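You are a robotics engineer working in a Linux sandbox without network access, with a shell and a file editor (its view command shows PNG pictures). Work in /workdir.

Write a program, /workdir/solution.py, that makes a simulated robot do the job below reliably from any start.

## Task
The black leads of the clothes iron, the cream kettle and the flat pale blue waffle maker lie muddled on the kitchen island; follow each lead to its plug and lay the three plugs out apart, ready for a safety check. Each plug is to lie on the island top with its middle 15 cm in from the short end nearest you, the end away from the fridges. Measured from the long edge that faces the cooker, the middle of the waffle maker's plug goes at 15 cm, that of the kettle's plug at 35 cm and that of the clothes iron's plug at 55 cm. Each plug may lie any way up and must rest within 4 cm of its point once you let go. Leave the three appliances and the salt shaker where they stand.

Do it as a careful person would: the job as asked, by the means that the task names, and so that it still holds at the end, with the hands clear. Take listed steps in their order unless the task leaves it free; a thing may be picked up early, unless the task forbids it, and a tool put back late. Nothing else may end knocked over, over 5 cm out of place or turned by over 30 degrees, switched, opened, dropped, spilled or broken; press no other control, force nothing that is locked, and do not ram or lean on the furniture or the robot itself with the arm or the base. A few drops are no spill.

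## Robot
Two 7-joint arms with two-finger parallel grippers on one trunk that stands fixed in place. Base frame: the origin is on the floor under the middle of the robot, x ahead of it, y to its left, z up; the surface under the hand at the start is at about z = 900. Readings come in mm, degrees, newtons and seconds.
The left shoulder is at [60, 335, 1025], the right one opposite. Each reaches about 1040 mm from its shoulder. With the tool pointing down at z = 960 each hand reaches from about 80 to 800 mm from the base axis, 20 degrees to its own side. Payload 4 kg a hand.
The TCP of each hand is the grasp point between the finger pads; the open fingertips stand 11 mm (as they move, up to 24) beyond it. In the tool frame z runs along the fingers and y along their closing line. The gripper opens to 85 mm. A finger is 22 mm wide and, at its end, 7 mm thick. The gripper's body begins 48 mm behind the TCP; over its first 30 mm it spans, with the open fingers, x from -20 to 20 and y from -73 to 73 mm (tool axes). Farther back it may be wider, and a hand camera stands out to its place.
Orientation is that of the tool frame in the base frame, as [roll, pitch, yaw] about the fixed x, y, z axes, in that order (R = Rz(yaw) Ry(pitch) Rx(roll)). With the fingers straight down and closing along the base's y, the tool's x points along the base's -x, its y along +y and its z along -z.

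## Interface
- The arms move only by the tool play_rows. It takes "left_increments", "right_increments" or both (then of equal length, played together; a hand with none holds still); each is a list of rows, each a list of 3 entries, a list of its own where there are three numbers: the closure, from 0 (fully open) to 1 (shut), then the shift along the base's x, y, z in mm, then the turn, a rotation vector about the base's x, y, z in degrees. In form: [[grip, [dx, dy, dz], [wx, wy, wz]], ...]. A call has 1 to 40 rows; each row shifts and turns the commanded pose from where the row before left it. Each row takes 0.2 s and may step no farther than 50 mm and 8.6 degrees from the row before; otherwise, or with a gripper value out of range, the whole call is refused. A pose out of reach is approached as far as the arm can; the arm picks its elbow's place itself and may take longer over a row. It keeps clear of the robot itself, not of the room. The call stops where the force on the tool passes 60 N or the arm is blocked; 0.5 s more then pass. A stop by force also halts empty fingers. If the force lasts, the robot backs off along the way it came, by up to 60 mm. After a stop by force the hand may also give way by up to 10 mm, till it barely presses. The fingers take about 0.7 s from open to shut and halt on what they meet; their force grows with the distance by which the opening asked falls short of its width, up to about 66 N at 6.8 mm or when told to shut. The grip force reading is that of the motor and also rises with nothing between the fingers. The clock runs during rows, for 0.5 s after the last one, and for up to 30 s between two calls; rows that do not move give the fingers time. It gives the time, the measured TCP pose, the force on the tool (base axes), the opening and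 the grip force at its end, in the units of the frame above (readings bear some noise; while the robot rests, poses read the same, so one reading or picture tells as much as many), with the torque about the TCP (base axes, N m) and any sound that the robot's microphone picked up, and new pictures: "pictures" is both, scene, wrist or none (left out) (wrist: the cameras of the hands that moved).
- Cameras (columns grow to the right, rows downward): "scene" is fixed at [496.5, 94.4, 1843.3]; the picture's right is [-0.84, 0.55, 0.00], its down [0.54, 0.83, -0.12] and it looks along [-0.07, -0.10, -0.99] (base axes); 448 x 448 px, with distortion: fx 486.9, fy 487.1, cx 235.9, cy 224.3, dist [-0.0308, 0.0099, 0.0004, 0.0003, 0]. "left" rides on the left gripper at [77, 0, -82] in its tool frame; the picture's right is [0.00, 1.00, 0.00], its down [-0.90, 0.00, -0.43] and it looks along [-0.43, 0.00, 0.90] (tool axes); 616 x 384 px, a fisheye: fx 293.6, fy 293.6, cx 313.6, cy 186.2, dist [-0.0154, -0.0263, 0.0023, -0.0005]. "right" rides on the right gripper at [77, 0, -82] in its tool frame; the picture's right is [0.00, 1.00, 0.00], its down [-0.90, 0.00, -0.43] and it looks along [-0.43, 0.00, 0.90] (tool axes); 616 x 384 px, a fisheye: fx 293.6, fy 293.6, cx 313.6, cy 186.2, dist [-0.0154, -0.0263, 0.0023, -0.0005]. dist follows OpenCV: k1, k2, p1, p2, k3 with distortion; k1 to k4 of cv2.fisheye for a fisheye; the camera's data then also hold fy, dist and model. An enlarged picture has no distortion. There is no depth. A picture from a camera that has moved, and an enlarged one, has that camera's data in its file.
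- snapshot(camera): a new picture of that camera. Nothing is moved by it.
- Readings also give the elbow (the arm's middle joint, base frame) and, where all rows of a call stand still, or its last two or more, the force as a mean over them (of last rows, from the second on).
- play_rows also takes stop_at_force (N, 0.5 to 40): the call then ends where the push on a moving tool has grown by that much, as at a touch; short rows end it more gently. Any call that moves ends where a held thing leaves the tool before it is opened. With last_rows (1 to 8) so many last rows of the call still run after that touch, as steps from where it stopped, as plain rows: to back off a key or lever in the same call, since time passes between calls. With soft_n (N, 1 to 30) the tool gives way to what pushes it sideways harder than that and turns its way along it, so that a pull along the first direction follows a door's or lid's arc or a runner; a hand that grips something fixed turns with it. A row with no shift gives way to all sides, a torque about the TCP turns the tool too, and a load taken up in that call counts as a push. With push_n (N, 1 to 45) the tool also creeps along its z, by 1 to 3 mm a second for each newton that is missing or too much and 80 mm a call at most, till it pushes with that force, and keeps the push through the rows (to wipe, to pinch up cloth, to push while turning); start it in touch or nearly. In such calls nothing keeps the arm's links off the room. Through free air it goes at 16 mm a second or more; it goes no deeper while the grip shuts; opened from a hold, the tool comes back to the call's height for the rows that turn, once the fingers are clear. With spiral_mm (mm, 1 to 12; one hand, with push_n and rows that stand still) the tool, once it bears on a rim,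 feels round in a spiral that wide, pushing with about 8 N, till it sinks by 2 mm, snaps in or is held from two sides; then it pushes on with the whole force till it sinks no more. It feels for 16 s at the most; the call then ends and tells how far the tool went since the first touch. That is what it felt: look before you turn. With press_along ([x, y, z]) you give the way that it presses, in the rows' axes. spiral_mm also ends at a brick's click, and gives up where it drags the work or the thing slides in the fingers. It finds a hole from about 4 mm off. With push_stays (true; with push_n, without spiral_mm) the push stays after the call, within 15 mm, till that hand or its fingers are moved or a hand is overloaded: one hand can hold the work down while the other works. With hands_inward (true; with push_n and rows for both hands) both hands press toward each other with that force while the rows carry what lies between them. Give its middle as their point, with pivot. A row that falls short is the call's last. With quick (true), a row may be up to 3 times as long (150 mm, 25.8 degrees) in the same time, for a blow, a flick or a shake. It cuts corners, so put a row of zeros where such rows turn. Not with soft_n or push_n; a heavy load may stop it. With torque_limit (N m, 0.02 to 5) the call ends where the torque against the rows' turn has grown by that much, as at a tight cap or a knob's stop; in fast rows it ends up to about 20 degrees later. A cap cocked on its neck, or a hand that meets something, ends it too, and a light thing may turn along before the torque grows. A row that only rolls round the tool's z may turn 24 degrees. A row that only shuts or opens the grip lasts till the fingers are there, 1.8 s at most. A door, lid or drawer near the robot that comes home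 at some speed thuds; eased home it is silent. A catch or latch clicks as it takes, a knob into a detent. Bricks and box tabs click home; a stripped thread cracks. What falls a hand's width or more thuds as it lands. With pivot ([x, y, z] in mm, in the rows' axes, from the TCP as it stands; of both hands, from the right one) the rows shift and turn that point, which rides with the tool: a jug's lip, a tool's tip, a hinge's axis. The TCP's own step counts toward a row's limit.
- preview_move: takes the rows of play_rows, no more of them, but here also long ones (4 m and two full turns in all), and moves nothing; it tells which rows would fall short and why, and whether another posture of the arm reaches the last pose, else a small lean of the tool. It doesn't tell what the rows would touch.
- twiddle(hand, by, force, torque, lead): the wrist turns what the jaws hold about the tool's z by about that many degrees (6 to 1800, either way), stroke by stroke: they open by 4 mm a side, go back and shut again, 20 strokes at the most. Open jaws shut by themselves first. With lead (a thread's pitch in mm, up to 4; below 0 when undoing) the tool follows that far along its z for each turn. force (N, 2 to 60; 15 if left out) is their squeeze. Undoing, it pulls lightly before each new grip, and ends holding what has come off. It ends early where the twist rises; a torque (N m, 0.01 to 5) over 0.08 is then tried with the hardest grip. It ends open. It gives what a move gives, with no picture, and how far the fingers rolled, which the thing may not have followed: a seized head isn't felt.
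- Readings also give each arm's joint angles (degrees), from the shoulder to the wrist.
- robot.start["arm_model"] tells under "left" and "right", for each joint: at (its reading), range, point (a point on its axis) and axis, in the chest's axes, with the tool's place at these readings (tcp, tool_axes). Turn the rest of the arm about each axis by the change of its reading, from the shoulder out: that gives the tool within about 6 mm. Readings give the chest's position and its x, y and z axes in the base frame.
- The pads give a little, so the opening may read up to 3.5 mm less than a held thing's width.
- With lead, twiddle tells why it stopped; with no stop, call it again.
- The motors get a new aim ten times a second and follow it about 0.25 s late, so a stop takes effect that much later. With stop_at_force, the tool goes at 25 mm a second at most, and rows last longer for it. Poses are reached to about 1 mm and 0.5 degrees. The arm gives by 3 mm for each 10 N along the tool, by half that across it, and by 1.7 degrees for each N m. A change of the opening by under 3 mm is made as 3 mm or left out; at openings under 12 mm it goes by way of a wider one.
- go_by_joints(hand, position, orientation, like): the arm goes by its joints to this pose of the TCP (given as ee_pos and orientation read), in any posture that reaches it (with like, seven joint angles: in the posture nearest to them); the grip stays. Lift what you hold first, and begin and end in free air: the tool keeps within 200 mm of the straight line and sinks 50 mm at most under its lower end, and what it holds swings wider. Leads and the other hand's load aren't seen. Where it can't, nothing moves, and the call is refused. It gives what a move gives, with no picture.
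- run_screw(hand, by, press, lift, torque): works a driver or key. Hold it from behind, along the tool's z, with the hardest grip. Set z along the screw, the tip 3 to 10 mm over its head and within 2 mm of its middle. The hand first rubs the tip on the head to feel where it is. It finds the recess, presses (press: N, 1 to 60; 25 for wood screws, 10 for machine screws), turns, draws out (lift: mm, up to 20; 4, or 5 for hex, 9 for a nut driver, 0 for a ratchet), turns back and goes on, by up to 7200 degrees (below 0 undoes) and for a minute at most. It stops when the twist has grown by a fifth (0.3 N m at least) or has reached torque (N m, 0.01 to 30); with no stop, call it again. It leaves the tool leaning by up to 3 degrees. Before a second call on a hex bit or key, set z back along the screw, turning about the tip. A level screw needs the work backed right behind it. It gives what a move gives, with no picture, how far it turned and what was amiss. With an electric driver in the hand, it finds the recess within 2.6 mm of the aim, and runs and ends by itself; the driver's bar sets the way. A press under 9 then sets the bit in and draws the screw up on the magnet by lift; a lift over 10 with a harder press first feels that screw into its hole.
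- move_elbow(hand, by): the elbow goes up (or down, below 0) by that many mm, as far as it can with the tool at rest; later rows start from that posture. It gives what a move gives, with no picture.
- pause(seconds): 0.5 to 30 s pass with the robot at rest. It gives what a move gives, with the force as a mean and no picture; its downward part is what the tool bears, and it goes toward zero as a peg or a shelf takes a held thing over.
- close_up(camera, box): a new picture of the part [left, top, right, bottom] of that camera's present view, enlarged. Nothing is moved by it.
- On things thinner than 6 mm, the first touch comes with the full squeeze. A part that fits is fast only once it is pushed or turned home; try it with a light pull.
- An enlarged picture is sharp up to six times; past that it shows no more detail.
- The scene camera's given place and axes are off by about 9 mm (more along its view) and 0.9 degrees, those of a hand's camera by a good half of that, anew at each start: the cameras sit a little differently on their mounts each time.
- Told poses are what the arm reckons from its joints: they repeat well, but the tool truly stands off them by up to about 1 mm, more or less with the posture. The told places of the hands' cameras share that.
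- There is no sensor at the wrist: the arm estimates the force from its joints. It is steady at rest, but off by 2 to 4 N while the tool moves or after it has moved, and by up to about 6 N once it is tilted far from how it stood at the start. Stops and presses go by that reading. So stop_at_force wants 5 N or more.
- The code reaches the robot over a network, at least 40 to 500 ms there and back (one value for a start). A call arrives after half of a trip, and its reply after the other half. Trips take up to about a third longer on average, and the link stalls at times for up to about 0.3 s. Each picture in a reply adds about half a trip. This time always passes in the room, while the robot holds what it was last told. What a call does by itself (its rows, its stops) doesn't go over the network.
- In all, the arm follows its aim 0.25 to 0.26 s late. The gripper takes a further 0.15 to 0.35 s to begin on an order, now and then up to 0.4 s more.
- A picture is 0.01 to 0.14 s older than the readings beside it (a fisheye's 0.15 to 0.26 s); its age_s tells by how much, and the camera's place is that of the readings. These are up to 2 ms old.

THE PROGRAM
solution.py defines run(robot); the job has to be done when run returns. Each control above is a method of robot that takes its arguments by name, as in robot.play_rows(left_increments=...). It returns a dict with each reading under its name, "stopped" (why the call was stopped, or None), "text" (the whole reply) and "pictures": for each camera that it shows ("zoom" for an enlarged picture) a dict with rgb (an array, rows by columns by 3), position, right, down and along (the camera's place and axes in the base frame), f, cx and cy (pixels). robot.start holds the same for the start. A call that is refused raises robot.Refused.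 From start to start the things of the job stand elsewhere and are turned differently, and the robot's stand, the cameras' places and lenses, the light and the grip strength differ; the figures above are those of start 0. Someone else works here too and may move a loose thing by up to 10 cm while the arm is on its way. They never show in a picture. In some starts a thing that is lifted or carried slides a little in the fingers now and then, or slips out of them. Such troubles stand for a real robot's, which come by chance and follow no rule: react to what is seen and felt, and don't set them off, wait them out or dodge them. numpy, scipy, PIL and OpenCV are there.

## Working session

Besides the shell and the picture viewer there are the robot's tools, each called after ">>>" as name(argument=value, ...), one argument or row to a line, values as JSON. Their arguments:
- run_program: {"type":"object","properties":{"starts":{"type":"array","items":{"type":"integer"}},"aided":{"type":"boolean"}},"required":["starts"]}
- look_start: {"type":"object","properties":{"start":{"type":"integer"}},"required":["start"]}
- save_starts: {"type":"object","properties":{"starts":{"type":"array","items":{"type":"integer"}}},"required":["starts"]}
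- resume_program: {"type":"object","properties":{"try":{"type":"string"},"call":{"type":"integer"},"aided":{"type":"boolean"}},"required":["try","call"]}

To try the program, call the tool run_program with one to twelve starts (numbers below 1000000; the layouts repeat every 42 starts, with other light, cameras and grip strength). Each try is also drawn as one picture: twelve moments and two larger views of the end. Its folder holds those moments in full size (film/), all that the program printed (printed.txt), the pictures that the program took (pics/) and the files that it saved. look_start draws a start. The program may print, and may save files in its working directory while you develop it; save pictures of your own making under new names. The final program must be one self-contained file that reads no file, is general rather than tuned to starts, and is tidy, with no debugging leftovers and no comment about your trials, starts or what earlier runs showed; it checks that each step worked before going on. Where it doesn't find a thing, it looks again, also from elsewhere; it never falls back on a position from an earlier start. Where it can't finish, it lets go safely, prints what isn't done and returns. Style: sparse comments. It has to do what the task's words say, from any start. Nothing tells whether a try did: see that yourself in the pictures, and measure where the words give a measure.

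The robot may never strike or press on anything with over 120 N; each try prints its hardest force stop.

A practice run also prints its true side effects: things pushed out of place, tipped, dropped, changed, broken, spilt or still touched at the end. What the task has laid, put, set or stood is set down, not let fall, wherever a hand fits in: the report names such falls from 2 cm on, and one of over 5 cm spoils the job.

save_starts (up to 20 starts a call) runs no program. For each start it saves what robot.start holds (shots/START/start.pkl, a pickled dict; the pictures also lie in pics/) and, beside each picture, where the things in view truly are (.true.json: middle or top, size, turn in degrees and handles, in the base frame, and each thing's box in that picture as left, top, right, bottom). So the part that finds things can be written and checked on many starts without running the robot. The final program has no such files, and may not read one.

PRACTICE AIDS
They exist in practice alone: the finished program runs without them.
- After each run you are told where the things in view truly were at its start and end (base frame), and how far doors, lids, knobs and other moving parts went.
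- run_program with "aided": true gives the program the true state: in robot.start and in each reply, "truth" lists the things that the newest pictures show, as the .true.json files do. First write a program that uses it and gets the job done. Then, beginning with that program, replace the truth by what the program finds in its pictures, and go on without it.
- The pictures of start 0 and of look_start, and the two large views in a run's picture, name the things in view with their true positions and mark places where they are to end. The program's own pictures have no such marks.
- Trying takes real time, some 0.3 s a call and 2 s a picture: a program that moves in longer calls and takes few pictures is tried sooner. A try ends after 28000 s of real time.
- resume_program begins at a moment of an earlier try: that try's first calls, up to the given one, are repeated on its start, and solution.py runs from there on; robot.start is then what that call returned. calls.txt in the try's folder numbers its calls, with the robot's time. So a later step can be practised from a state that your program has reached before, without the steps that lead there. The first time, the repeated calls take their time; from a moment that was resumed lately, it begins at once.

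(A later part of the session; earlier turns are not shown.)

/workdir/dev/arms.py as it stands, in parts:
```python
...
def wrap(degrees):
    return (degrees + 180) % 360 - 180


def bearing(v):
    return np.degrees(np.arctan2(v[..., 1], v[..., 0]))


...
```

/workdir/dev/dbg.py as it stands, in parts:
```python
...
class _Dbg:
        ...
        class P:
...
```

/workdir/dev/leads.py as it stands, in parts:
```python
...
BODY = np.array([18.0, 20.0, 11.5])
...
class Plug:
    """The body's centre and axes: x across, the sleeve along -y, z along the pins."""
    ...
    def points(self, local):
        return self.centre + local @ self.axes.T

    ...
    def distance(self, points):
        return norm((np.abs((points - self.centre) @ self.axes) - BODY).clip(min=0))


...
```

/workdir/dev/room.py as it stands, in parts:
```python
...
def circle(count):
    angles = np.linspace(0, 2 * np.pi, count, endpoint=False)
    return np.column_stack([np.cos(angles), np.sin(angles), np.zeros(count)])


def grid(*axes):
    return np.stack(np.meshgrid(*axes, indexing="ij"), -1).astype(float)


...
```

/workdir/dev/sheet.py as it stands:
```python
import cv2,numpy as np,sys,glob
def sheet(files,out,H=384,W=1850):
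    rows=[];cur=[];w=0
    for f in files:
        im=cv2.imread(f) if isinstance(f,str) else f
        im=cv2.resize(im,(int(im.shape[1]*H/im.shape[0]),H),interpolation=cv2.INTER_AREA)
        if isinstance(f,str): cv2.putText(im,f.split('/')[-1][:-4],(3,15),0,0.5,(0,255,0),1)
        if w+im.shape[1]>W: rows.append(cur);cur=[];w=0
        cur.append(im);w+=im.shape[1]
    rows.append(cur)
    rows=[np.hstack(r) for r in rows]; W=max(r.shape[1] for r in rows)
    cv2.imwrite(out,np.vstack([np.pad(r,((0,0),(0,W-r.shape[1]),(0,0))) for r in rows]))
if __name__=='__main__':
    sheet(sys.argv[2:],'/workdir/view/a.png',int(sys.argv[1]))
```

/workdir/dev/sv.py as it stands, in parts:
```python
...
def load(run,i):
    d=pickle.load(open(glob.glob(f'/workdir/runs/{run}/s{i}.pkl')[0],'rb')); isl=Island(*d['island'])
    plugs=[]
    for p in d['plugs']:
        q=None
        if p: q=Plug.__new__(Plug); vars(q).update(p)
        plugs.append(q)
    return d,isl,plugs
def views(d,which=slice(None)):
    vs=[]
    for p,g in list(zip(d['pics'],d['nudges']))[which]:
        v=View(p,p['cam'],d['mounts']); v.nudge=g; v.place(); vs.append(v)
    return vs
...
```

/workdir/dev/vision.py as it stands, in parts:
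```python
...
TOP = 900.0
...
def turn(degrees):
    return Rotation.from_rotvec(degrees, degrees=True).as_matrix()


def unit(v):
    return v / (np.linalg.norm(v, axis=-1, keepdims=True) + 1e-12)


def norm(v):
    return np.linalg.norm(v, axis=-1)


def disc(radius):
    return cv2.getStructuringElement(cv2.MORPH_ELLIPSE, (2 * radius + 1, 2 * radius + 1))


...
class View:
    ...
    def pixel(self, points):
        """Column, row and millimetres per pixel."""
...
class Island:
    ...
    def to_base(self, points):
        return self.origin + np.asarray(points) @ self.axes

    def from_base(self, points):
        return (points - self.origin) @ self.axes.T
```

>>> run_program(
  starts=[1,2,3,4,5,6,7,8,9,10,11,12],
  aided=true,
)

```text
start 1: the program did not end by itself; ended at 68 s after 13 calls; force stops 0; side effects: none; picture: runs/010_start1/film.png
truly, at the start (base frame, mm): waffle iron plug middle [523.0, -121.0, 920.0], turned -15.0 degrees; island top top [923.0, -293.0, 900.0], turned -45.0 degrees; kettle base plug middle [595.0, -37.0, 921.0], turned -40.0 degrees; iron plug middle [673.0, 75.0, 921.0], turned 10.0 degrees; waffle iron cord middle [528.0, -165.0, 922.0]; kettle base cord middle [609.0, -123.0, 912.0]; kettle lid middle [766.0, -153.0, 1115.0], turned to -0.0 degrees (shut 0.0, open 82.0)
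truly, at the end (base frame, mm): waffle iron plug middle [523.0, -121.0, 920.0], turned -15.0 degrees; kettle base plug middle [595.0, -37.0, 921.0], turned -40.0 degrees; iron plug middle [673.0, 75.0, 921.0], turned 10.0 degrees; iron cord middle [722.0, -78.0, 918.0]; kettle base cord middle [609.0, -123.0, 912.0]; kettle middle [786.0, -133.0, 1014.0], turned 45.0 degrees; kettle base middle [764.0, -156.0, 911.0], turned 45.0 degrees; kettle lid middle [766.0, -153.0, 1115.0], turned to -0.0 degrees (shut 0.0, open 82.0); right stool seat middle [861.0, 141.0, 747.0], slid to 135.0 (shut 0.0, open 140.0); waffle iron cord middle [528.0, -165.0, 922.0]; waffle iron lid middle [664.0, -367.0, 955.0], turned to -0.0 degrees (shut 0.0, open 100.0); waffle iron middle [670.0, -373.0, 931.0], turned 45.0 degrees; iron middle [1004.0, -85.0, 976.0], turned -45.0 degrees; waffle iron dial middle [793.0, -425.0, 931.0], turned to 0.0 degrees (shut 0.0, open 200.0)
truly, parts that move: kettle lid turns from 0 (shut) to 82 (open) degrees: -0 at the start, -0 to -0 on the way, -0 at the end; waffle iron lid turns from 0 (shut) to 100 (open) degrees: -0 at the start, -0 to -0 on the way, -0 at the end; waffle iron dial turns from 0 (shut) to 200 (open) degrees: 0 at the start, 0 to 0 on the way, 0 at the end; kettle switch turns from 0 (shut) to 14 (open) degrees: 0 at the start, 0 to 0 on the way, 0 at the end; iron heat dial turns from 0 (shut) to 270 (open) degrees: 0 at the start, 0 to 0 on the way, 0 at the end; right stool seat slides from 0 (shut) to 140 (open) mm: 135 at the start, 135 to 135 on the way, 135 at the end

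start 2: the program ran to its end; ended at 445 s after 103 calls; force stops 0; side effects: none; picture: runs/010_start2/film.png
truly, at the start (base frame, mm): waffle iron plug middle [570.0, -161.0, 921.0], turned -124.0 degrees; island top top [887.0, -329.0, 900.0], turned -45.0 degrees; kettle base plug middle [663.0, -1.0, 921.0], turned -89.0 degrees; iron plug middle [718.0, 72.0, 921.0], turned 127.0 degrees; waffle iron cord middle [506.0, -165.0, 919.0]; kettle base cord middle [581.0, -67.0, 911.0]; kettle lid middle [730.0, -188.0, 1115.0], turned to -0.0 degrees (shut 0.0, open 82.0); waffle iron lid middle [628.0, -402.0, 955.0], turned to -0.0 degrees (shut 0.0, open 100.0); kettle middle [751.0, -169.0, 1014.0], turned 45.0 degrees; waffle iron middle [635.0, -408.0, 931.0], turned 45.0 degrees; kettle base middle [728.0, -191.0, 911.0], turned 45.0 degrees
truly, at the end (base frame, mm): waffle iron plug middle [570.0, -161.0, 921.0], turned -124.0 degrees; island top top [887.0, -329.0, 900.0], turned -45.0 degrees; kettle base plug middle [566.0, 19.0, 921.0], turned -50.0 degrees; iron plug middle [718.0, 72.0, 921.0], turned 127.0 degrees; waffle iron lid middle [628.0, -402.0, 955.0], turned to -0.0 degrees (shut 0.0, open 100.0); waffle iron middle [635.0, -408.0, 931.0], turned 45.0 degrees; waffle iron dial middle [758.0, -461.0, 931.0], turned to 0.0 degrees (shut 0.0, open 200.0); waffle iron cord middle [506.0, -165.0, 919.0]
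truly, parts that move: kettle lid turns from 0 (shut) to 82 (open) degrees: -0 at the start, -0 to -0 on the way, -0 at the end; waffle iron lid turns from 0 (shut) to 100 (open) degrees: -0 at the start, -0 to -0 on the way, -0 at the end; waffle iron dial turns from 0 (shut) to 200 (open) degrees: 0 at the start, 0 to 0 on the way, 0 at the end; kettle switch turns from 0 (shut) to 14 (open) degrees: 0 at the start, 0 to 0 on the way, 0 at the end; iron heat dial turns from 0 (shut) to 270 (open) degrees: 0 at the start, 0 to 0 on the way, 0 at the end; right stool seat slides from 0 (shut) to 140 (open) mm: 135 at the start, 135 to 135 on the way, 135 at the end
Not done (the plugs can't be made out): the plug of the waffle maker and of the kettle and of the clothes iron.
[167.  21.  85.] surveys 8 {'MOVE': 1, 'MISSING': 8, 'unwind': 3} {} t444 real 1387

start 3: the program did not end by itself; ended at 75 s after 20 calls; force stops 0; side effects: none; picture: runs/010_start3/film.png
truly, at the start (base frame, mm): waffle iron plug middle [560.0, -20.0, 921.0], turned -114.0 degrees; island top top [958.0, -258.0, 900.0], turned -45.0 degrees; kettle base plug middle [640.0, 13.0, 921.0], turned -51.0 degrees; iron plug middle [763.0, 125.0, 921.0], turned -58.0 degrees; waffle iron cord middle [541.0, -108.0, 910.0]; kettle base cord middle [634.0, -71.0, 912.0]; kettle lid middle [801.0, -117.0, 1115.0], turned to -0.0 degrees (shut 0.0, open 82.0)
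truly, at the end (base frame, mm): waffle iron plug middle [561.0, -17.0, 921.0], turned -112.0 degrees; kettle base plug middle [610.0, 50.0, 921.0], turned -33.0 degrees; iron plug middle [760.0, 126.0, 921.0], turned -61.0 degrees; kettle base cord middle [628.0, -55.0, 927.0]; iron cord middle [774.0, 8.0, 898.0]; waffle iron cord middle [541.0, -109.0, 910.0]; kettle base middle [799.0, -120.0, 911.0], turned 45.0 degrees; kettle middle [821.0, -98.0, 1014.0], turned 45.0 degrees; kettle lid middle [801.0, -117.0, 1115.0], turned to -0.0 degrees (shut 0.0, open 82.0); right stool seat middle [896.0, 176.0, 747.0], slid to 135.0 (shut 0.0, open 140.0); kettle switch middle [907.0, -149.0, 938.0], turned to 0.0 degrees (shut 0.0, open 14.0); waffle iron lid middle [699.0, -331.0, 955.0], turned to -0.0 degrees (shut 0.0, open 100.0); waffle iron middle [705.0, -338.0, 931.0], turned 45.0 degrees
truly, parts that move: kettle lid turns from 0 (shut) to 82 (open) degrees: -0 at the start, -0 to -0 on the way, -0 at the end; waffle iron lid turns from 0 (shut) to 100 (open) degrees: -0 at the start, -0 to -0 on the way, -0 at the end; kettle switch turns from 0 (shut) to 14 (open) degrees: 0 at the start, 0 to 0 on the way, 0 at the end; right stool seat slides from 0 (shut) to 140 (open) mm: 135 at the start, 135 to 135 on the way, 135 at the end

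start 4: the program ran to its end; ended at 379 s after 83 calls; force stops 0; side effects: none; picture: runs/010_start4/film.png
truly, at the start (base frame, mm): waffle iron plug middle [616.0, -110.0, 921.0], turned -165.0 degrees; island top top [923.0, -293.0, 900.0], turned -45.0 degrees; kettle base plug middle [656.0, 33.0, 921.0], turned 121.0 degrees; iron plug middle [769.0, 59.0, 921.0], turned -19.0 degrees; kettle lid middle [766.0, -153.0, 1115.0], turned to -0.0 degrees (shut 0.0, open 82.0); waffle iron cord middle [669.0, -77.0, 923.0]
truly, at the end (base frame, mm): waffle iron plug middle [448.0, -79.0, 921.0], turned 165.0 degrees; kettle base plug middle [592.0, 43.0, 921.0], turned 128.0 degrees; iron plug middle [743.0, 75.0, 921.0], turned -7.0 degrees; waffle iron lid middle [664.0, -367.0, 955.0], turned to -0.0 degrees (shut 0.0, open 100.0); waffle iron middle [670.0, -373.0, 931.0], turned 45.0 degrees; waffle iron dial middle [793.0, -425.0, 931.0], turned to 0.0 degrees (shut 0.0, open 200.0)
truly, parts that move: kettle lid turns from 0 (shut) to 82 (open) degrees: -0 at the start, -0 to -0 on the way, -0 at the end; waffle iron lid turns from 0 (shut) to 100 (open) degrees: -0 at the start, -0 to -0 on the way, -0 at the end; waffle iron dial turns from 0 (shut) to 200 (open) degrees: 0 at the start, 0 to 0 on the way, 0 at the end; kettle switch turns from 0 (shut) to 14 (open) degrees: 0 at the start, 0 to 0 on the way, 0 at the end; right stool seat slides from 0 (shut) to 140 (open) mm: 135 at the start, 135 to 135 on the way, 135 at the end; iron heat dial turns from 0 (shut) to 270 (open) degrees: 0 at the start, 0 to 0 on the way, 0 at the end
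Not done (too many tries): the plug of the clothes iron.
[ 18.  10. 114.] surveys 5 {'OFF': 2, 'unwind': 2, 'FAILED': 2, 'MOVE': 4} {} t378 real 1411

start 5: the program did not end by itself; ended at 46 s after 13 calls; force stops 0; side effects: none; picture: runs/010_start5/film.png
truly, at the start (base frame, mm): waffle iron plug middle [642.0, -139.0, 921.0], turned 62.0 degrees; island top top [958.0, -258.0, 900.0], turned -45.0 degrees; kettle base plug middle [625.0, -29.0, 921.0], turned -75.0 degrees; iron plug middle [718.0, 58.0, 921.0], turned -105.0 degrees; kettle base cord middle [627.0, -79.0, 911.0]
truly, at the end (base frame, mm): waffle iron plug middle [642.0, -139.0, 921.0], turned 62.0 degrees; island top top [958.0, -258.0, 900.0], turned -45.0 degrees; kettle base plug middle [625.0, -29.0, 921.0], turned -75.0 degrees; iron plug middle [718.0, 58.0, 921.0], turned -105.0 degrees; waffle iron lid middle [699.0, -331.0, 955.0], turned to -0.0 degrees (shut 0.0, open 100.0); waffle iron middle [705.0, -338.0, 931.0], turned 45.0 degrees
truly, parts that move: waffle iron lid turns from 0 (shut) to 100 (open) degrees: -0 at the start, -0 to -0 on the way, -0 at the end; kettle lid turns from 0 (shut) to 82 (open) degrees: -0 at the start, -0 to -0 on the way, -0 at the end; waffle iron dial turns from 0 (shut) to 200 (open) degrees: 0 at the start, 0 to 0 on the way, 0 at the end; kettle switch turns from 0 (shut) to 14 (open) degrees: 0 at the start, 0 to 0 on the way, 0 at the end; right stool seat slides from 0 (shut) to 140 (open) mm: 135 at the start, 135 to 135 on the way, 135 at the end; iron heat dial turns from 0 (shut) to 270 (open) degrees: 0 at the start, 0 to 0 on the way, 0 at the end

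start 6: the program did not end by itself; ended at 77 s after 13 calls; force stops 0; side effects: none; picture: runs/010_start6/film.png
truly, at the start (base frame, mm): waffle iron plug middle [554.0, -110.0, 921.0], turned -170.0 degrees; island top top [887.0, -329.0, 900.0], turned -45.0 degrees; kettle base plug middle [727.0, -11.0, 921.0], turned 147.0 degrees; iron plug middle [740.0, 76.0, 921.0], turned 133.0 degrees; waffle iron cord middle [614.0, -96.0, 916.0]; kettle lid middle [730.0, -188.0, 1115.0], turned to -0.0 degrees (shut 0.0, open 82.0); waffle iron lid middle [628.0, -402.0, 955.0], turned to -0.0 degrees (shut 0.0, open 100.0); kettle base cord middle [673.0, -12.0, 920.0]; kettle middle [751.0, -169.0, 1014.0], turned 45.0 degrees; kettle base middle [728.0, -191.0, 911.0], turned 45.0 degrees; waffle iron middle [635.0, -408.0, 931.0], turned 45.0 degrees; kettle switch middle [836.0, -220.0, 938.0], turned to 0.0 degrees (shut 0.0, open 14.0)
truly, at the end (base frame, mm): waffle iron plug middle [554.0, -110.0, 921.0], turned -170.0 degrees; island top top [887.0, -329.0, 900.0], turned -45.0 degrees; kettle base plug middle [727.0, -11.0, 921.0], turned 147.0 degrees; iron plug middle [740.0, 76.0, 921.0], turned 133.0 degrees; waffle iron lid middle [628.0, -402.0, 955.0], turned to -0.0 degrees (shut 0.0, open 100.0); waffle iron middle [635.0, -408.0, 931.0], turned 45.0 degrees; waffle iron dial middle [758.0, -461.0, 931.0], turned to 0.0 degrees (shut 0.0, open 200.0)
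truly, parts that move: kettle lid turns from 0 (shut) to 82 (open) degrees: -0 at the start, -0 to -0 on the way, -0 at the end; waffle iron lid turns from 0 (shut) to 100 (open) degrees: -0 at the start, -0 to -0 on the way, -0 at the end; kettle switch turns from 0 (shut) to 14 (open) degrees: 0 at the start, 0 to 0 on the way, 0 at the end; waffle iron dial turns from 0 (shut) to 200 (open) degrees: 0 at the start, 0 to 0 on the way, 0 at the end; iron heat dial turns from 0 (shut) to 270 (open) degrees: 0 at the start, 0 to 0 on the way, 0 at the end; right stool seat slides from 0 (shut) to 140 (open) mm: 135 at the start, 135 to 135 on the way, 135 at the end

start 7: the program ran to its end; ended at 507 s after 115 calls; force stops 0; side effects: none; picture: runs/010_start7/film.png
truly, at the start (base frame, mm): waffle iron plug middle [514.0, -81.0, 921.0], turned -46.0 degrees; island top top [923.0, -293.0, 900.0], turned -45.0 degrees; kettle base plug middle [558.0, 2.0, 921.0], turned 161.0 degrees; iron plug middle [726.0, -12.0, 921.0], turned 51.0 degrees; waffle iron cord middle [511.0, -212.0, 912.0]; waffle iron lid middle [664.0, -367.0, 955.0], turned to -0.0 degrees (shut 0.0, open 100.0); kettle lid middle [766.0, -153.0, 1115.0], turned to -0.0 degrees (shut 0.0, open 82.0); waffle iron middle [670.0, -373.0, 931.0], turned 45.0 degrees; kettle base cord middle [644.0, 24.0, 911.0]; kettle middle [786.0, -133.0, 1014.0], turned 45.0 degrees; kettle base middle [764.0, -156.0, 911.0], turned 45.0 degrees; iron cord middle [778.0, -82.0, 927.0]
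truly, at the end (base frame, mm): waffle iron plug middle [444.0, -96.0, 921.0], turned -24.0 degrees; kettle base plug middle [583.0, 45.0, 921.0], turned 141.0 degrees; iron plug middle [722.0, 169.0, 921.0], turned 61.0 degrees; waffle iron lid middle [664.0, -367.0, 955.0], turned to -0.0 degrees (shut 0.0, open 100.0); waffle iron middle [670.0, -373.0, 931.0], turned 45.0 degrees; waffle iron cord middle [501.0, -230.0, 912.0]; waffle iron dial middle [793.0, -425.0, 931.0], turned to 0.0 degrees (shut 0.0, open 200.0)
truly, parts that move: waffle iron lid turns from 0 (shut) to 100 (open) degrees: -0 at the start, -0 to -0 on the way, -0 at the end; kettle lid turns from 0 (shut) to 82 (open) degrees: -0 at the start, -0 to -0 on the way, -0 at the end; waffle iron dial turns from 0 (shut) to 200 (open) degrees: 0 at the start, 0 to 0 on the way, 0 at the end; kettle switch turns from 0 (shut) to 14 (open) degrees: 0 at the start, 0 to 0 on the way, 0 at the end; right stool seat slides from 0 (shut) to 140 (open) mm: 135 at the start, 135 to 135 on the way, 135 at the end; iron heat dial turns from 0 (shut) to 270 (open) degrees: 0 at the start, 0 to 0 on the way, 0 at the end
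The three plugs lie at their points.
[ 3.  1. 18.] surveys 7 {'MISSING': 3, 'unwind': 3, 'MOVE': 3} {} t505 real 1570

start 8: the program did not end by itself; ended at 95 s after 27 calls; force stops 0; side effects: none; picture: runs/010_start8/film.png
truly, at the start (base frame, mm): waffle iron plug middle [579.0, -145.0, 921.0], turned 152.0 degrees; island top top [958.0, -329.0, 900.0], turned -45.0 degrees; kettle base plug middle [691.0, -98.0, 921.0], turned -146.0 degrees; iron plug middle [714.0, 17.0, 921.0], turned -175.0 degrees; kettle base cord middle [704.0, -42.0, 921.0]; waffle iron cord middle [686.0, -112.0, 924.0]
truly, at the end (base frame, mm): waffle iron plug middle [579.0, -145.0, 921.0], turned 152.0 degrees; island top top [958.0, -329.0, 900.0], turned -45.0 degrees; kettle base plug middle [691.0, -98.0, 921.0], turned -146.0 degrees; iron plug middle [714.0, 17.0, 921.0], turned -175.0 degrees; kettle base cord middle [704.0, -42.0, 921.0]; waffle iron cord middle [686.0, -112.0, 924.0]; iron cord middle [824.0, 27.0, 825.0]; kettle middle [821.0, -169.0, 1014.0], turned 45.0 degrees; kettle base middle [799.0, -191.0, 911.0], turned 45.0 degrees; kettle lid middle [801.0, -188.0, 1115.0], turned to -0.0 degrees (shut 0.0, open 82.0); right stool seat middle [896.0, 106.0, 747.0], slid to 135.0 (shut 0.0, open 140.0); kettle switch middle [907.0, -220.0, 938.0], turned to 0.0 degrees (shut 0.0, open 14.0); waffle iron lid middle [699.0, -402.0, 955.0], turned to -0.0 degrees (shut 0.0, open 100.0); waffle iron middle [705.0, -408.0, 931.0], turned 45.0 degrees; iron heat dial middle [1050.0, -131.0, 979.0], turned to 0.0 degrees (shut 0.0, open 270.0); iron middle [1039.0, -120.0, 976.0], turned -45.0 degrees
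truly, parts that move: waffle iron lid turns from 0 (shut) to 100 (open) degrees: -0 at the start, -0 to -0 on the way, -0 at the end; kettle lid turns from 0 (shut) to 82 (open) degrees: -0 at the start, -0 to -0 on the way, -0 at the end; kettle switch turns from 0 (shut) to 14 (open) degrees: 0 at the start, 0 to 0 on the way, 0 at the end; right stool seat slides from 0 (shut) to 140 (open) mm: 135 at the start, 135 to 135 on the way, 135 at the end; iron heat dial turns from 0 (shut) to 270 (open) degrees: 0 at the start, 0 to 0 on the way, 0 at the end

start 9: the program ran to its end; ended at 362 s after 84 calls; force stops 0; side effects: none; picture: runs/010_start9/film.png
truly, at the start (base frame, mm): waffle iron plug middle [495.0, -83.0, 921.0], turned 156.0 degrees; island top top [923.0, -293.0, 900.0], turned -45.0 degrees; kettle base plug middle [620.0, -114.0, 921.0], turned 129.0 degrees; iron plug middle [657.0, 36.0, 921.0], turned -134.0 degrees; waffle iron cord middle [599.0, -68.0, 912.0]; waffle iron lid middle [664.0, -367.0, 955.0], turned to -0.0 degrees (shut 0.0, open 100.0); kettle lid middle [766.0, -153.0, 1115.0], turned to -0.0 degrees (shut 0.0, open 82.0); kettle base cord middle [671.0, -29.0, 913.0]; waffle iron middle [670.0, -373.0, 931.0], turned 45.0 degrees; kettle middle [786.0, -133.0, 1014.0], turned 45.0 degrees; kettle base middle [764.0, -156.0, 911.0], turned 45.0 degrees
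truly, at the end (base frame, mm): waffle iron plug middle [442.0, -96.0, 921.0], turned 156.0 degrees; island top top [923.0, -293.0, 900.0], turned -45.0 degrees; kettle base plug middle [567.0, 36.0, 921.0], turned 102.0 degrees; iron plug middle [724.0, 189.0, 921.0], turned -131.0 degrees; waffle iron lid middle [664.0, -367.0, 955.0], turned to -0.0 degrees (shut 0.0, open 100.0); waffle iron middle [670.0, -373.0, 931.0], turned 45.0 degrees; waffle iron dial middle [793.0, -425.0, 931.0], turned to 0.0 degrees (shut 0.0, open 200.0)
truly, parts that move: waffle iron lid turns from 0 (shut) to 100 (open) degrees: -0 at the start, -0 to -0 on the way, -0 at the end; kettle lid turns from 0 (shut) to 82 (open) degrees: -0 at the start, -0 to -0 on the way, -0 at the end; waffle iron dial turns from 0 (shut) to 200 (open) degrees: 0 at the start, 0 to 0 on the way, 0 at the end; kettle switch turns from 0 (shut) to 14 (open) degrees: 0 at the start, 0 to 0 on the way, 0 at the end; right stool seat slides from 0 (shut) to 140 (open) mm: 135 at the start, 135 to 135 on the way, 135 at the end; iron heat dial turns from 0 (shut) to 270 (open) degrees: 0 at the start, 0 to 0 on the way, 0 at the end
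The three plugs lie at their points.
[ 1. 19.  2.] surveys 4 {'unwind': 2, 'MOVE': 3} {} t362 real 1340

start 10: the program ran to its end; ended at 609 s after 140 calls; force stops 0; side effects: none; picture: runs/010_start10/film.png
truly, at the start (base frame, mm): waffle iron plug middle [546.0, -198.0, 921.0], turned -46.0 degrees; island top top [887.0, -329.0, 900.0], turned -45.0 degrees; kettle base plug middle [684.0, -58.0, 921.0], turned 35.0 degrees; iron plug middle [645.0, 39.0, 921.0], turned -75.0 degrees; waffle iron cord middle [509.0, -199.0, 911.0]; kettle lid middle [730.0, -188.0, 1115.0], turned to -0.0 degrees (shut 0.0, open 82.0); kettle base cord middle [681.0, -91.0, 953.0]; iron cord middle [697.0, -29.0, 872.0]
truly, at the end (base frame, mm): waffle iron plug middle [408.0, -134.0, 921.0], turned -176.0 degrees; island top top [887.0, -329.0, 900.0], turned -45.0 degrees; kettle base plug middle [684.0, -58.0, 921.0], turned 35.0 degrees; iron plug middle [691.0, 151.0, 921.0], turned -76.0 degrees; waffle iron lid middle [628.0, -402.0, 955.0], turned to -0.0 degrees (shut 0.0, open 100.0); waffle iron middle [635.0, -408.0, 931.0], turned 45.0 degrees; waffle iron dial middle [758.0, -461.0, 931.0], turned to 0.0 degrees (shut 0.0, open 200.0)
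truly, parts that move: kettle lid turns from 0 (shut) to 82 (open) degrees: -0 at the start, -0 to -0 on the way, -0 at the end; waffle iron lid turns from 0 (shut) to 100 (open) degrees: -0 at the start, -0 to -0 on the way, -0 at the end; waffle iron dial turns from 0 (shut) to 200 (open) degrees: 0 at the start, 0 to 0 on the way, 0 at the end; kettle switch turns from 0 (shut) to 14 (open) degrees: 0 at the start, 0 to 0 on the way, 0 at the end; right stool seat slides from 0 (shut) to 140 (open) mm: 135 at the start, 135 to 135 on the way, 135 at the end; iron heat dial turns from 0 (shut) to 270 (open) degrees: 0 at the start, 0 to 0 on the way, 0 at the end
Not done (too many tries): the plug of the kettle.
[  3. 153.   3.] surveys 10 {'unwind': 6, 'MISSING': 9, 'MOVE': 2} {} t607 real 1668

start 11: the program ran to its end; ended at 366 s after 73 calls; force stops 0; side effects: none; picture: runs/010_start11/film.png
truly, at the start (base frame, mm): waffle iron plug middle [651.0, -13.0, 921.0], turned 36.0 degrees; island top top [958.0, -258.0, 900.0], turned -45.0 degrees; kettle base plug middle [719.0, 88.0, 921.0], turned 61.0 degrees; iron plug middle [810.0, 121.0, 921.0], turned -3.0 degrees; waffle iron cord middle [637.0, -134.0, 980.0]; waffle iron lid middle [699.0, -331.0, 955.0], turned to -0.0 degrees (shut 0.0, open 100.0); kettle base cord middle [700.0, -9.0, 929.0]; kettle lid middle [801.0, -117.0, 1115.0], turned to -0.0 degrees (shut 0.0, open 82.0); waffle iron middle [705.0, -338.0, 931.0], turned 45.0 degrees; kettle middle [821.0, -98.0, 1014.0], turned 45.0 degrees; kettle base middle [799.0, -120.0, 911.0], turned 45.0 degrees
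truly, at the end (base frame, mm): waffle iron plug middle [651.0, -13.0, 921.0], turned 34.0 degrees; island top top [958.0, -258.0, 900.0], turned -45.0 degrees; kettle base plug middle [620.0, 85.0, 922.0], turned 109.0 degrees; iron plug middle [810.0, 121.0, 921.0], turned -3.0 degrees; waffle iron lid middle [699.0, -331.0, 955.0], turned to -0.0 degrees (shut 0.0, open 100.0); waffle iron middle [705.0, -338.0, 931.0], turned 45.0 degrees
truly, parts that move: waffle iron lid turns from 0 (shut) to 100 (open) degrees: -0 at the start, -0 to -0 on the way, -0 at the end; kettle lid turns from 0 (shut) to 82 (open) degrees: -0 at the start, -0 to -0 on the way, -0 at the end; waffle iron dial turns from 0 (shut) to 200 (open) degrees: 0 at the start, 0 to 0 on the way, 0 at the end; kettle switch turns from 0 (shut) to 14 (open) degrees: 0 at the start, 0 to 0 on the way, 0 at the end; iron heat dial turns from 0 (shut) to 270 (open) degrees: 0 at the start, 0 to 0 on the way, 0 at the end; right stool seat slides from 0 (shut) to 140 (open) mm: 135 at the start, 135 to 135 on the way, 135 at the end
Not done (too many tries): the plug of the waffle maker and of the clothes iron.
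[181.   5. 113.] surveys 5 {'FAILED': 3, 'MOVE': 4, 'unwind': 3, 'OFF': 3} {} t365 real 1227

start 12: the program did not end by itself; ended at 223 s after 37 calls; force stops 0; side effects: none; picture: runs/010_start12/film.png
truly, at the start (base frame, mm): waffle iron plug middle [542.0, -196.0, 921.0], turned 120.0 degrees; island top top [887.0, -329.0, 900.0], turned -45.0 degrees; kettle base plug middle [521.0, -122.0, 921.0], turned -19.0 degrees; iron plug middle [648.0, -2.0, 921.0], turned -175.0 degrees; kettle base cord middle [568.0, -124.0, 923.0]; waffle iron cord middle [634.0, -139.0, 922.0]; kettle lid middle [730.0, -188.0, 1115.0], turned to -0.0 degrees (shut 0.0, open 82.0); waffle iron lid middle [628.0, -402.0, 955.0], turned to -0.0 degrees (shut 0.0, open 100.0); kettle middle [751.0, -169.0, 1014.0], turned 45.0 degrees; kettle base middle [728.0, -191.0, 911.0], turned 45.0 degrees; waffle iron middle [635.0, -408.0, 931.0], turned 45.0 degrees; iron cord middle [750.0, 28.0, 827.0]
truly, at the end (base frame, mm): waffle iron plug middle [542.0, -196.0, 921.0], turned 120.0 degrees; island top top [887.0, -329.0, 900.0], turned -45.0 degrees; kettle base plug middle [521.0, -122.0, 921.0], turned -19.0 degrees; iron plug middle [648.0, -2.0, 921.0], turned -175.0 degrees; waffle iron cord middle [634.0, -139.0, 922.0]; kettle base cord middle [568.0, -124.0, 923.0]; iron cord middle [750.0, 28.0, 827.0]; kettle middle [751.0, -169.0, 1014.0], turned 45.0 degrees; kettle base middle [728.0, -191.0, 911.0], turned 45.0 degrees; kettle lid middle [730.0, -188.0, 1115.0], turned to -0.0 degrees (shut 0.0, open 82.0); waffle iron lid middle [628.0, -402.0, 955.0], turned to -0.0 degrees (shut 0.0, open 100.0); right stool seat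 middle [825.0, 106.0, 747.0], slid to 135.0 (shut 0.0, open 140.0); waffle iron middle [635.0, -408.0, 931.0], turned 45.0 degrees; iron heat dial middle [979.0, -131.0, 979.0], turned to 0.0 degrees (shut 0.0, open 270.0); iron middle [969.0, -120.0, 976.0], turned -45.0 degrees; waffle iron dial middle [758.0, -461.0, 931.0], turned to 0.0 degrees (shut 0.0, open 200.0)
truly, parts that move: kettle lid turns from 0 (shut) to 82 (open) degrees: -0 at the start, -0 to -0 on the way, -0 at the end; waffle iron lid turns from 0 (shut) to 100 (open) degrees: -0 at the start, -0 to -0 on the way, -0 at the end; waffle iron dial turns from 0 (shut) to 200 (open) degrees: 0 at the start, 0 to 0 on the way, 0 at the end; kettle switch turns from 0 (shut) to 14 (open) degrees: 0 at the start, 0 to 0 on the way, 0 at the end; right stool seat slides from 0 (shut) to 140 (open) mm: 135 at the start, 135 to 135 on the way, 135 at the end; iron heat dial turns from 0 (shut) to 270 (open) degrees: 0 at the start, 0 to 0 on the way, 0 at the end
```

```bash
cd /workdir/dev; cat > mk.py <<'EOF'
"""mk.py run i view-indices... : crops about the plugs with the black mask's edge"""
from sv import *
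def crop(v,isl,c,half=70,Z=3):
    x,y,s=v.pixel(isl.to_base(c)); h=int(half/s); x=int(x); y=int(y)
    M=np.float32([[1,0,h-x],[0,1,h-y]])*(150/h); M[:,2]+=.5*(150/h-1)
    im=cv2.warpAffine(v.picture['rgb'][...,::-1].copy(),M,(300,300),flags=cv2.INTER_CUBIC)
    o=cv2.warpAffine(v.outline[40:-40,40:-40].reshape(v.rgb.shape[0],2,-1,2).mean((1,3)),M,(300,300))
    e=cv2.morphologyEx((o>0).astype('u1'),cv2.MORPH_GRADIENT,np.ones((2,2)))>0; im=(255*(im/255)**.75).astype('u1'); im[e]=(0,255,0); return im
if __name__=='__main__':
    out=[]
    for a in sys.argv[1:]:
        run,i,k=a.split(':'); d,isl,plugs=load(run,int(i)); c=isl.from_base(np.array(d['T'][['waffle iron plug','kettle base plug','iron plug'][int(k)]]['centre']))
        out+=[crop(v,isl,c,55) for v in views(d)]
    sheet(out,'/workdir/view/a.png',185,1850)
EOF
export OMP_NUM_THREADS=1 OPENBLAS_NUM_THREADS=1; python mk.py 010_start2:0:1 010_start2:0:0 010_start7:3:2 010_start10:0:1 010_start12:0:2; grep -h "  fit" ../runs/010_start{2,7,10,12}/log.txt | tr -d '\n'
```

```text
  fit 2.11  fit 1.84  fit 2.04  fit 2.02  fit 1.78  fit 1.9  fit 1.75  fit 1.81  fit 2.63  fit 2.62  fit 2.61  fit 2.56  fit 2.62  fit 2.54  fit 2.59  fit 2.42  fit 2.43  fit 2.45  fit 2.42  fit 2.56  fit 2.54  fit 2.54  fit 2.51  fit 2.54  fit 2.53  fit 2.17  fit 2.05  fit 2.09
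```

View /workdir/view/a.png

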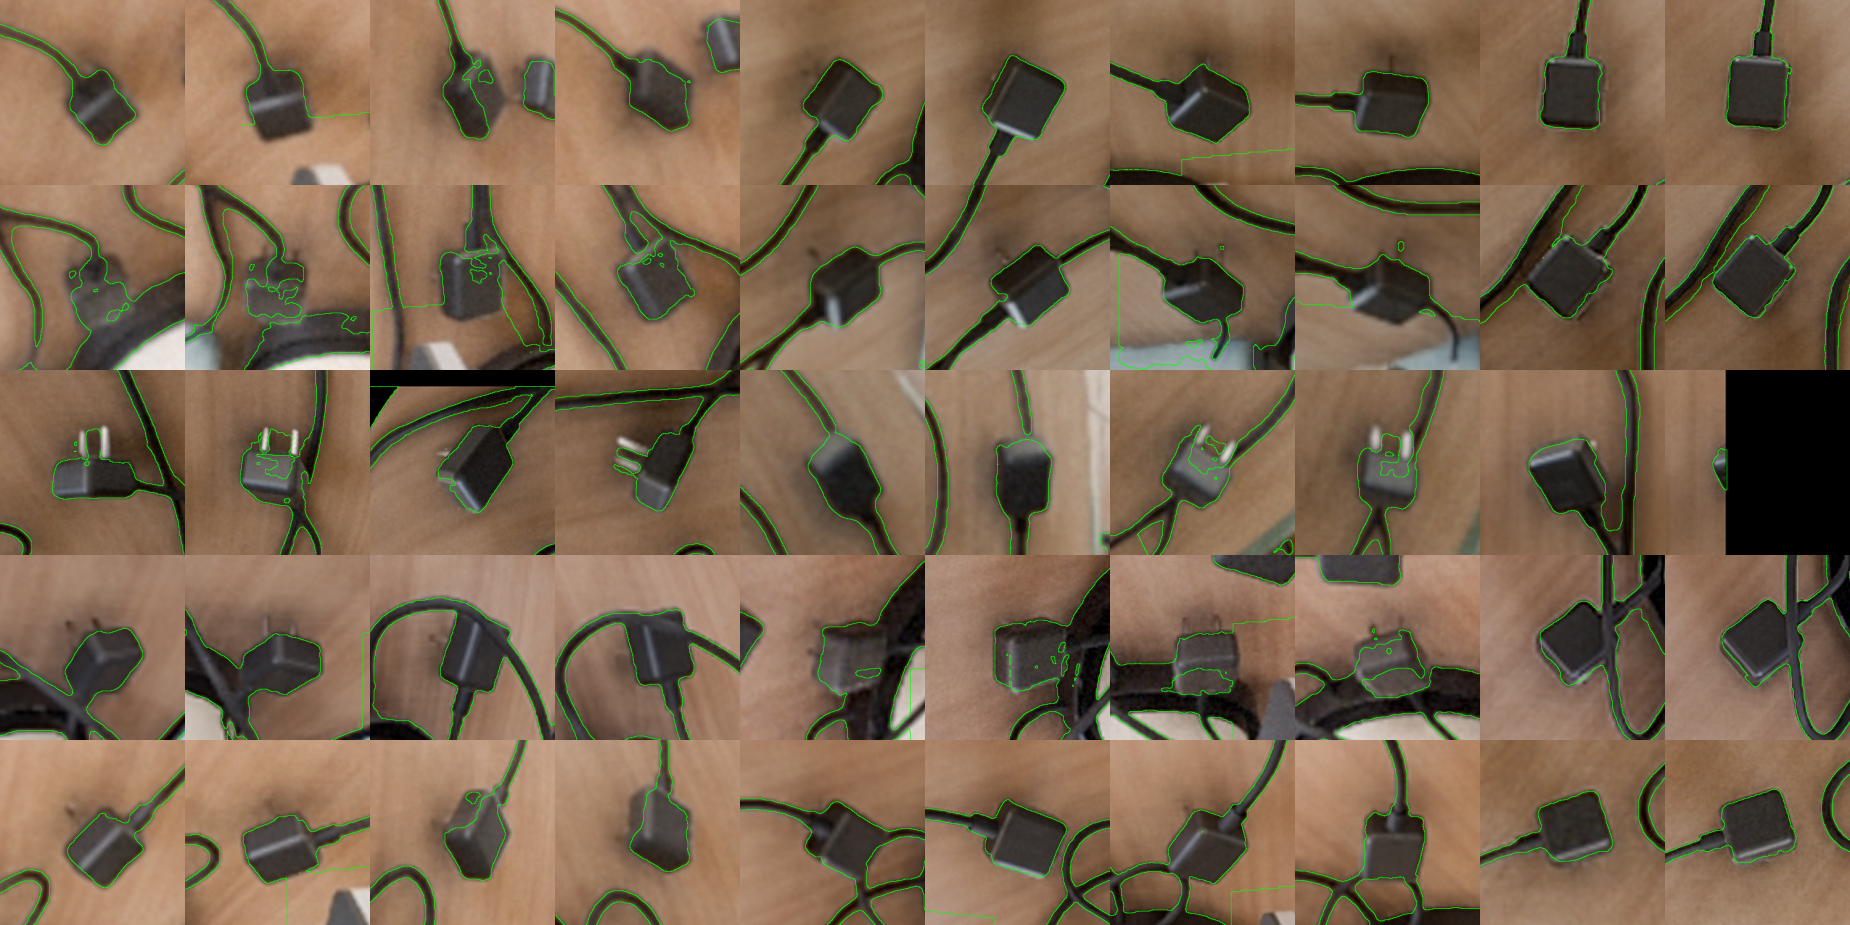

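```bash
cd /workdir/dev; python - <<'EOF'
import pickle
d=pickle.load(open('/workdir/runs/010_start7/s3.pkl','rb')); print(d['T']['iron plug'])
EOF
cat > lab.py <<'EOF'
"""labels for the black mask from recorded surveys -> /tmp/lab/*.npz"""
from sv import *
import os
N=['waffle iron plug','kettle base plug','iron plug']
def dense(P): 
    s=np.r_[0,np.cumsum(norm(np.diff(P,axis=0)))]; t=np.arange(0,s[-1],1.); return np.stack([np.interp(t,s,P[:,k]) for k in range(3)],1)
def paint(v,isl,P,r,im,Z):
    if not len(P): return
    x,y,s=v.pixel(isl.to_base(P))
    for a,b,c in zip(x,y,r/s):
        if -50<a<800 and -50<b<800: cv2.circle(im,(int(((a+.5)*Z-.5)*8),int(((b+.5)*Z-.5)*8)),int(max(c*Z-.4,.1)*8),255,-1,cv2.LINE_8,3)
def poly(v,isl,P,im,Z):
    x,y,_=v.pixel(isl.to_base(P)); cv2.fillConvexPoly(im,cv2.convexHull(np.int32((np.c_[x+.5,y+.5]*Z-.5)*8)),255,cv2.LINE_8,3)
SG=grid([-1,1],[-1,1],[-1,1]).reshape(-1,3); SP=unit(np.random.default_rng(0).normal(size=(60,3)))
BOX=((SG*(BODY-2.5))[:,None]+2.5*SP).reshape(-1,3)
def labels(d,isl,plugs):
    plugs=list(plugs); unsure=[]
    for k,n in enumerate(N):
        t=d['T'][n]; c=isl.from_base(np.array(t['centre'])); p=plugs[k]
        if p:
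            ax=isl.axes.T@p.axes; ok=abs(wrap(bearing(ax[:,0])-t['yaw']))<7 and abs(np.degrees(np.arccos(ax[2,2]))-t['tilt'])<7 and norm(p.centre-c)<14 and p.traced
            if ok: continue
        plugs[k]=None
        if t['tilt']<5:
            q=Plug(c+[0,0,9.5],isl.axes@turn([0,0,t['yaw']]),0); q.lead=None; plugs[k]=q
        else: unsure.append(c)
    out=[]; Z=3
    for v in views(d):
        h,w=v.rgb.shape[:2]; pos,dc,roi,body=(np.zeros((h*Z,w*Z),'u1') for _ in range(4))
        for p in plugs:
            if not p: continue
            poly(v,isl,p.points(BOX),body,Z); paint(v,isl,dense(p.points(np.array([[0,-20,1],[0,-29,1.]]))),5.3,pos,Z)
            for s in(-1,1): poly(v,isl,p.points(SG*(14,16,10)+(0,0,s*21)),dc,Z) if (s<0 or p.axes[2,2]<.5 or p.centre[2]<22) else None
            if p.lead is not None: paint(v,isl,dense(p.lead),3.5,pos,Z)
        pos|=body; dc[pos>0]=0
        traced=np.vstack([p.lead for p in plugs if p and p.lead is not None]+[[0,0,-999]])
        rest=np.vstack([d['leads'],d['strays'][d['strays'][:,2]>1.5]]); rest=rest[spatial.cKDTree(traced).query(rest)[0]>1]
        for p in plugs:
            if p: rest=rest[p.distance(rest)>5]
        other=np.zeros_like(dc); paint(v,isl,rest,9,other,Z); paint(v,isl,d['solid'][::3],22,other,Z); paint(v,isl,np.array(unsure),50,other,Z)
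        other[cv2.erode(pos,disc(2))>0]=0; dc|=other
        ring=np.vstack([np.linspace(a,b,30) for a,b in zip(*(lambda c:(c,np.roll(c,1,0)))(np.array([[15,15,0],[15,585,0],[385,585,0],[385,15,0.]])))])
        poly(v,isl,ring,roi,Z)
        f=lambda m:cv2.resize(m,(w,h),interpolation=cv2.INTER_AREA)
        y,dc,roi,body=f(pos),f(dc)>0,f(roi)>0,f(body)
        yy,xx=np.nonzero(y>0); hid=np.zeros((h,w),'u1')
        if v.camera!='scene': paint(v,isl,isl.from_base(np.c_[np.tile(d['K'],(20,1)),np.linspace(TOP+40,TOP+250,20)]),90,hid,1)
        use=(roi|(y>0))&~dc&(v.open>0)&(hid==0)
        use|=((v.cream>0)|(v.blue>0))&(cv2.dilate(v.black,disc(3))==0)&(cv2.dilate(y,disc(3))==0)&(np.random.rand(h,w)<.1)
        out.append(dict(rgb=v.picture['rgb'],y=y,use=use,body=body,cam=v.camera))
    return out
if __name__=='__main__':
    os.makedirs('/tmp/lab',exist_ok=True)
    for run in sorted(glob.glob('/workdir/runs/'+sys.argv[1])):
        run=run.split('/')[-1]; n=len(glob.glob(f'/workdir/runs/{run}/s*.pkl'))
        for i in sorted(set(np.linspace(0,n-1,min(n,3)).astype(int))) if n else []:
            pickle.dump(labels(*load(run,i)),open(f'/tmp/lab/{run}_{i}.pkl','wb'))
EOF
export OMP_NUM_THREADS=1 OPENBLAS_NUM_THREADS=1; time (python lab.py '009*' & python lab.py '010*'; wait); ls /tmp/lab | wc -l; python - <<'EOF'
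import pickle,cv2,numpy as np
from sheet import sheet
out=[]
for n,i in (('010_start2_0',1),('010_start10_0',6),('009_start0_0',3),('010_start12_0',8),('010_start7_3',5),('009_start29_9',9)):
    L=pickle.load(open(f'/tmp/lab/{n}.pkl','rb'))[i]; im=cv2.resize(L['rgb'][...,::-1],None,fx=2,fy=2); y=cv2.resize(L['y'],None,fx=2,fy=2); u=cv2.resize(L['use'].astype('u1'),None,fx=2,fy=2)
    im[cv2.morphologyEx((y>127).astype('u1'),cv2.MORPH_GRADIENT,np.ones((2,2)))>0]=(0,255,0); im[...,0][u==0]=200; out.append(im)
sheet(out,'/workdir/view/a.png',460,1950)
EOF
```

```text
{'name': 'iron plug', 'centre': [722.0, 169.0, 921.0], 'size': [36.0, 40.0, 43.0], 'yaw': 61.0, 'tilt': 49, 'foot_top_z': [888.0, 955.0]}
37
real	0m32.813s
user	0m46.684s
sys	0m1.656s
```

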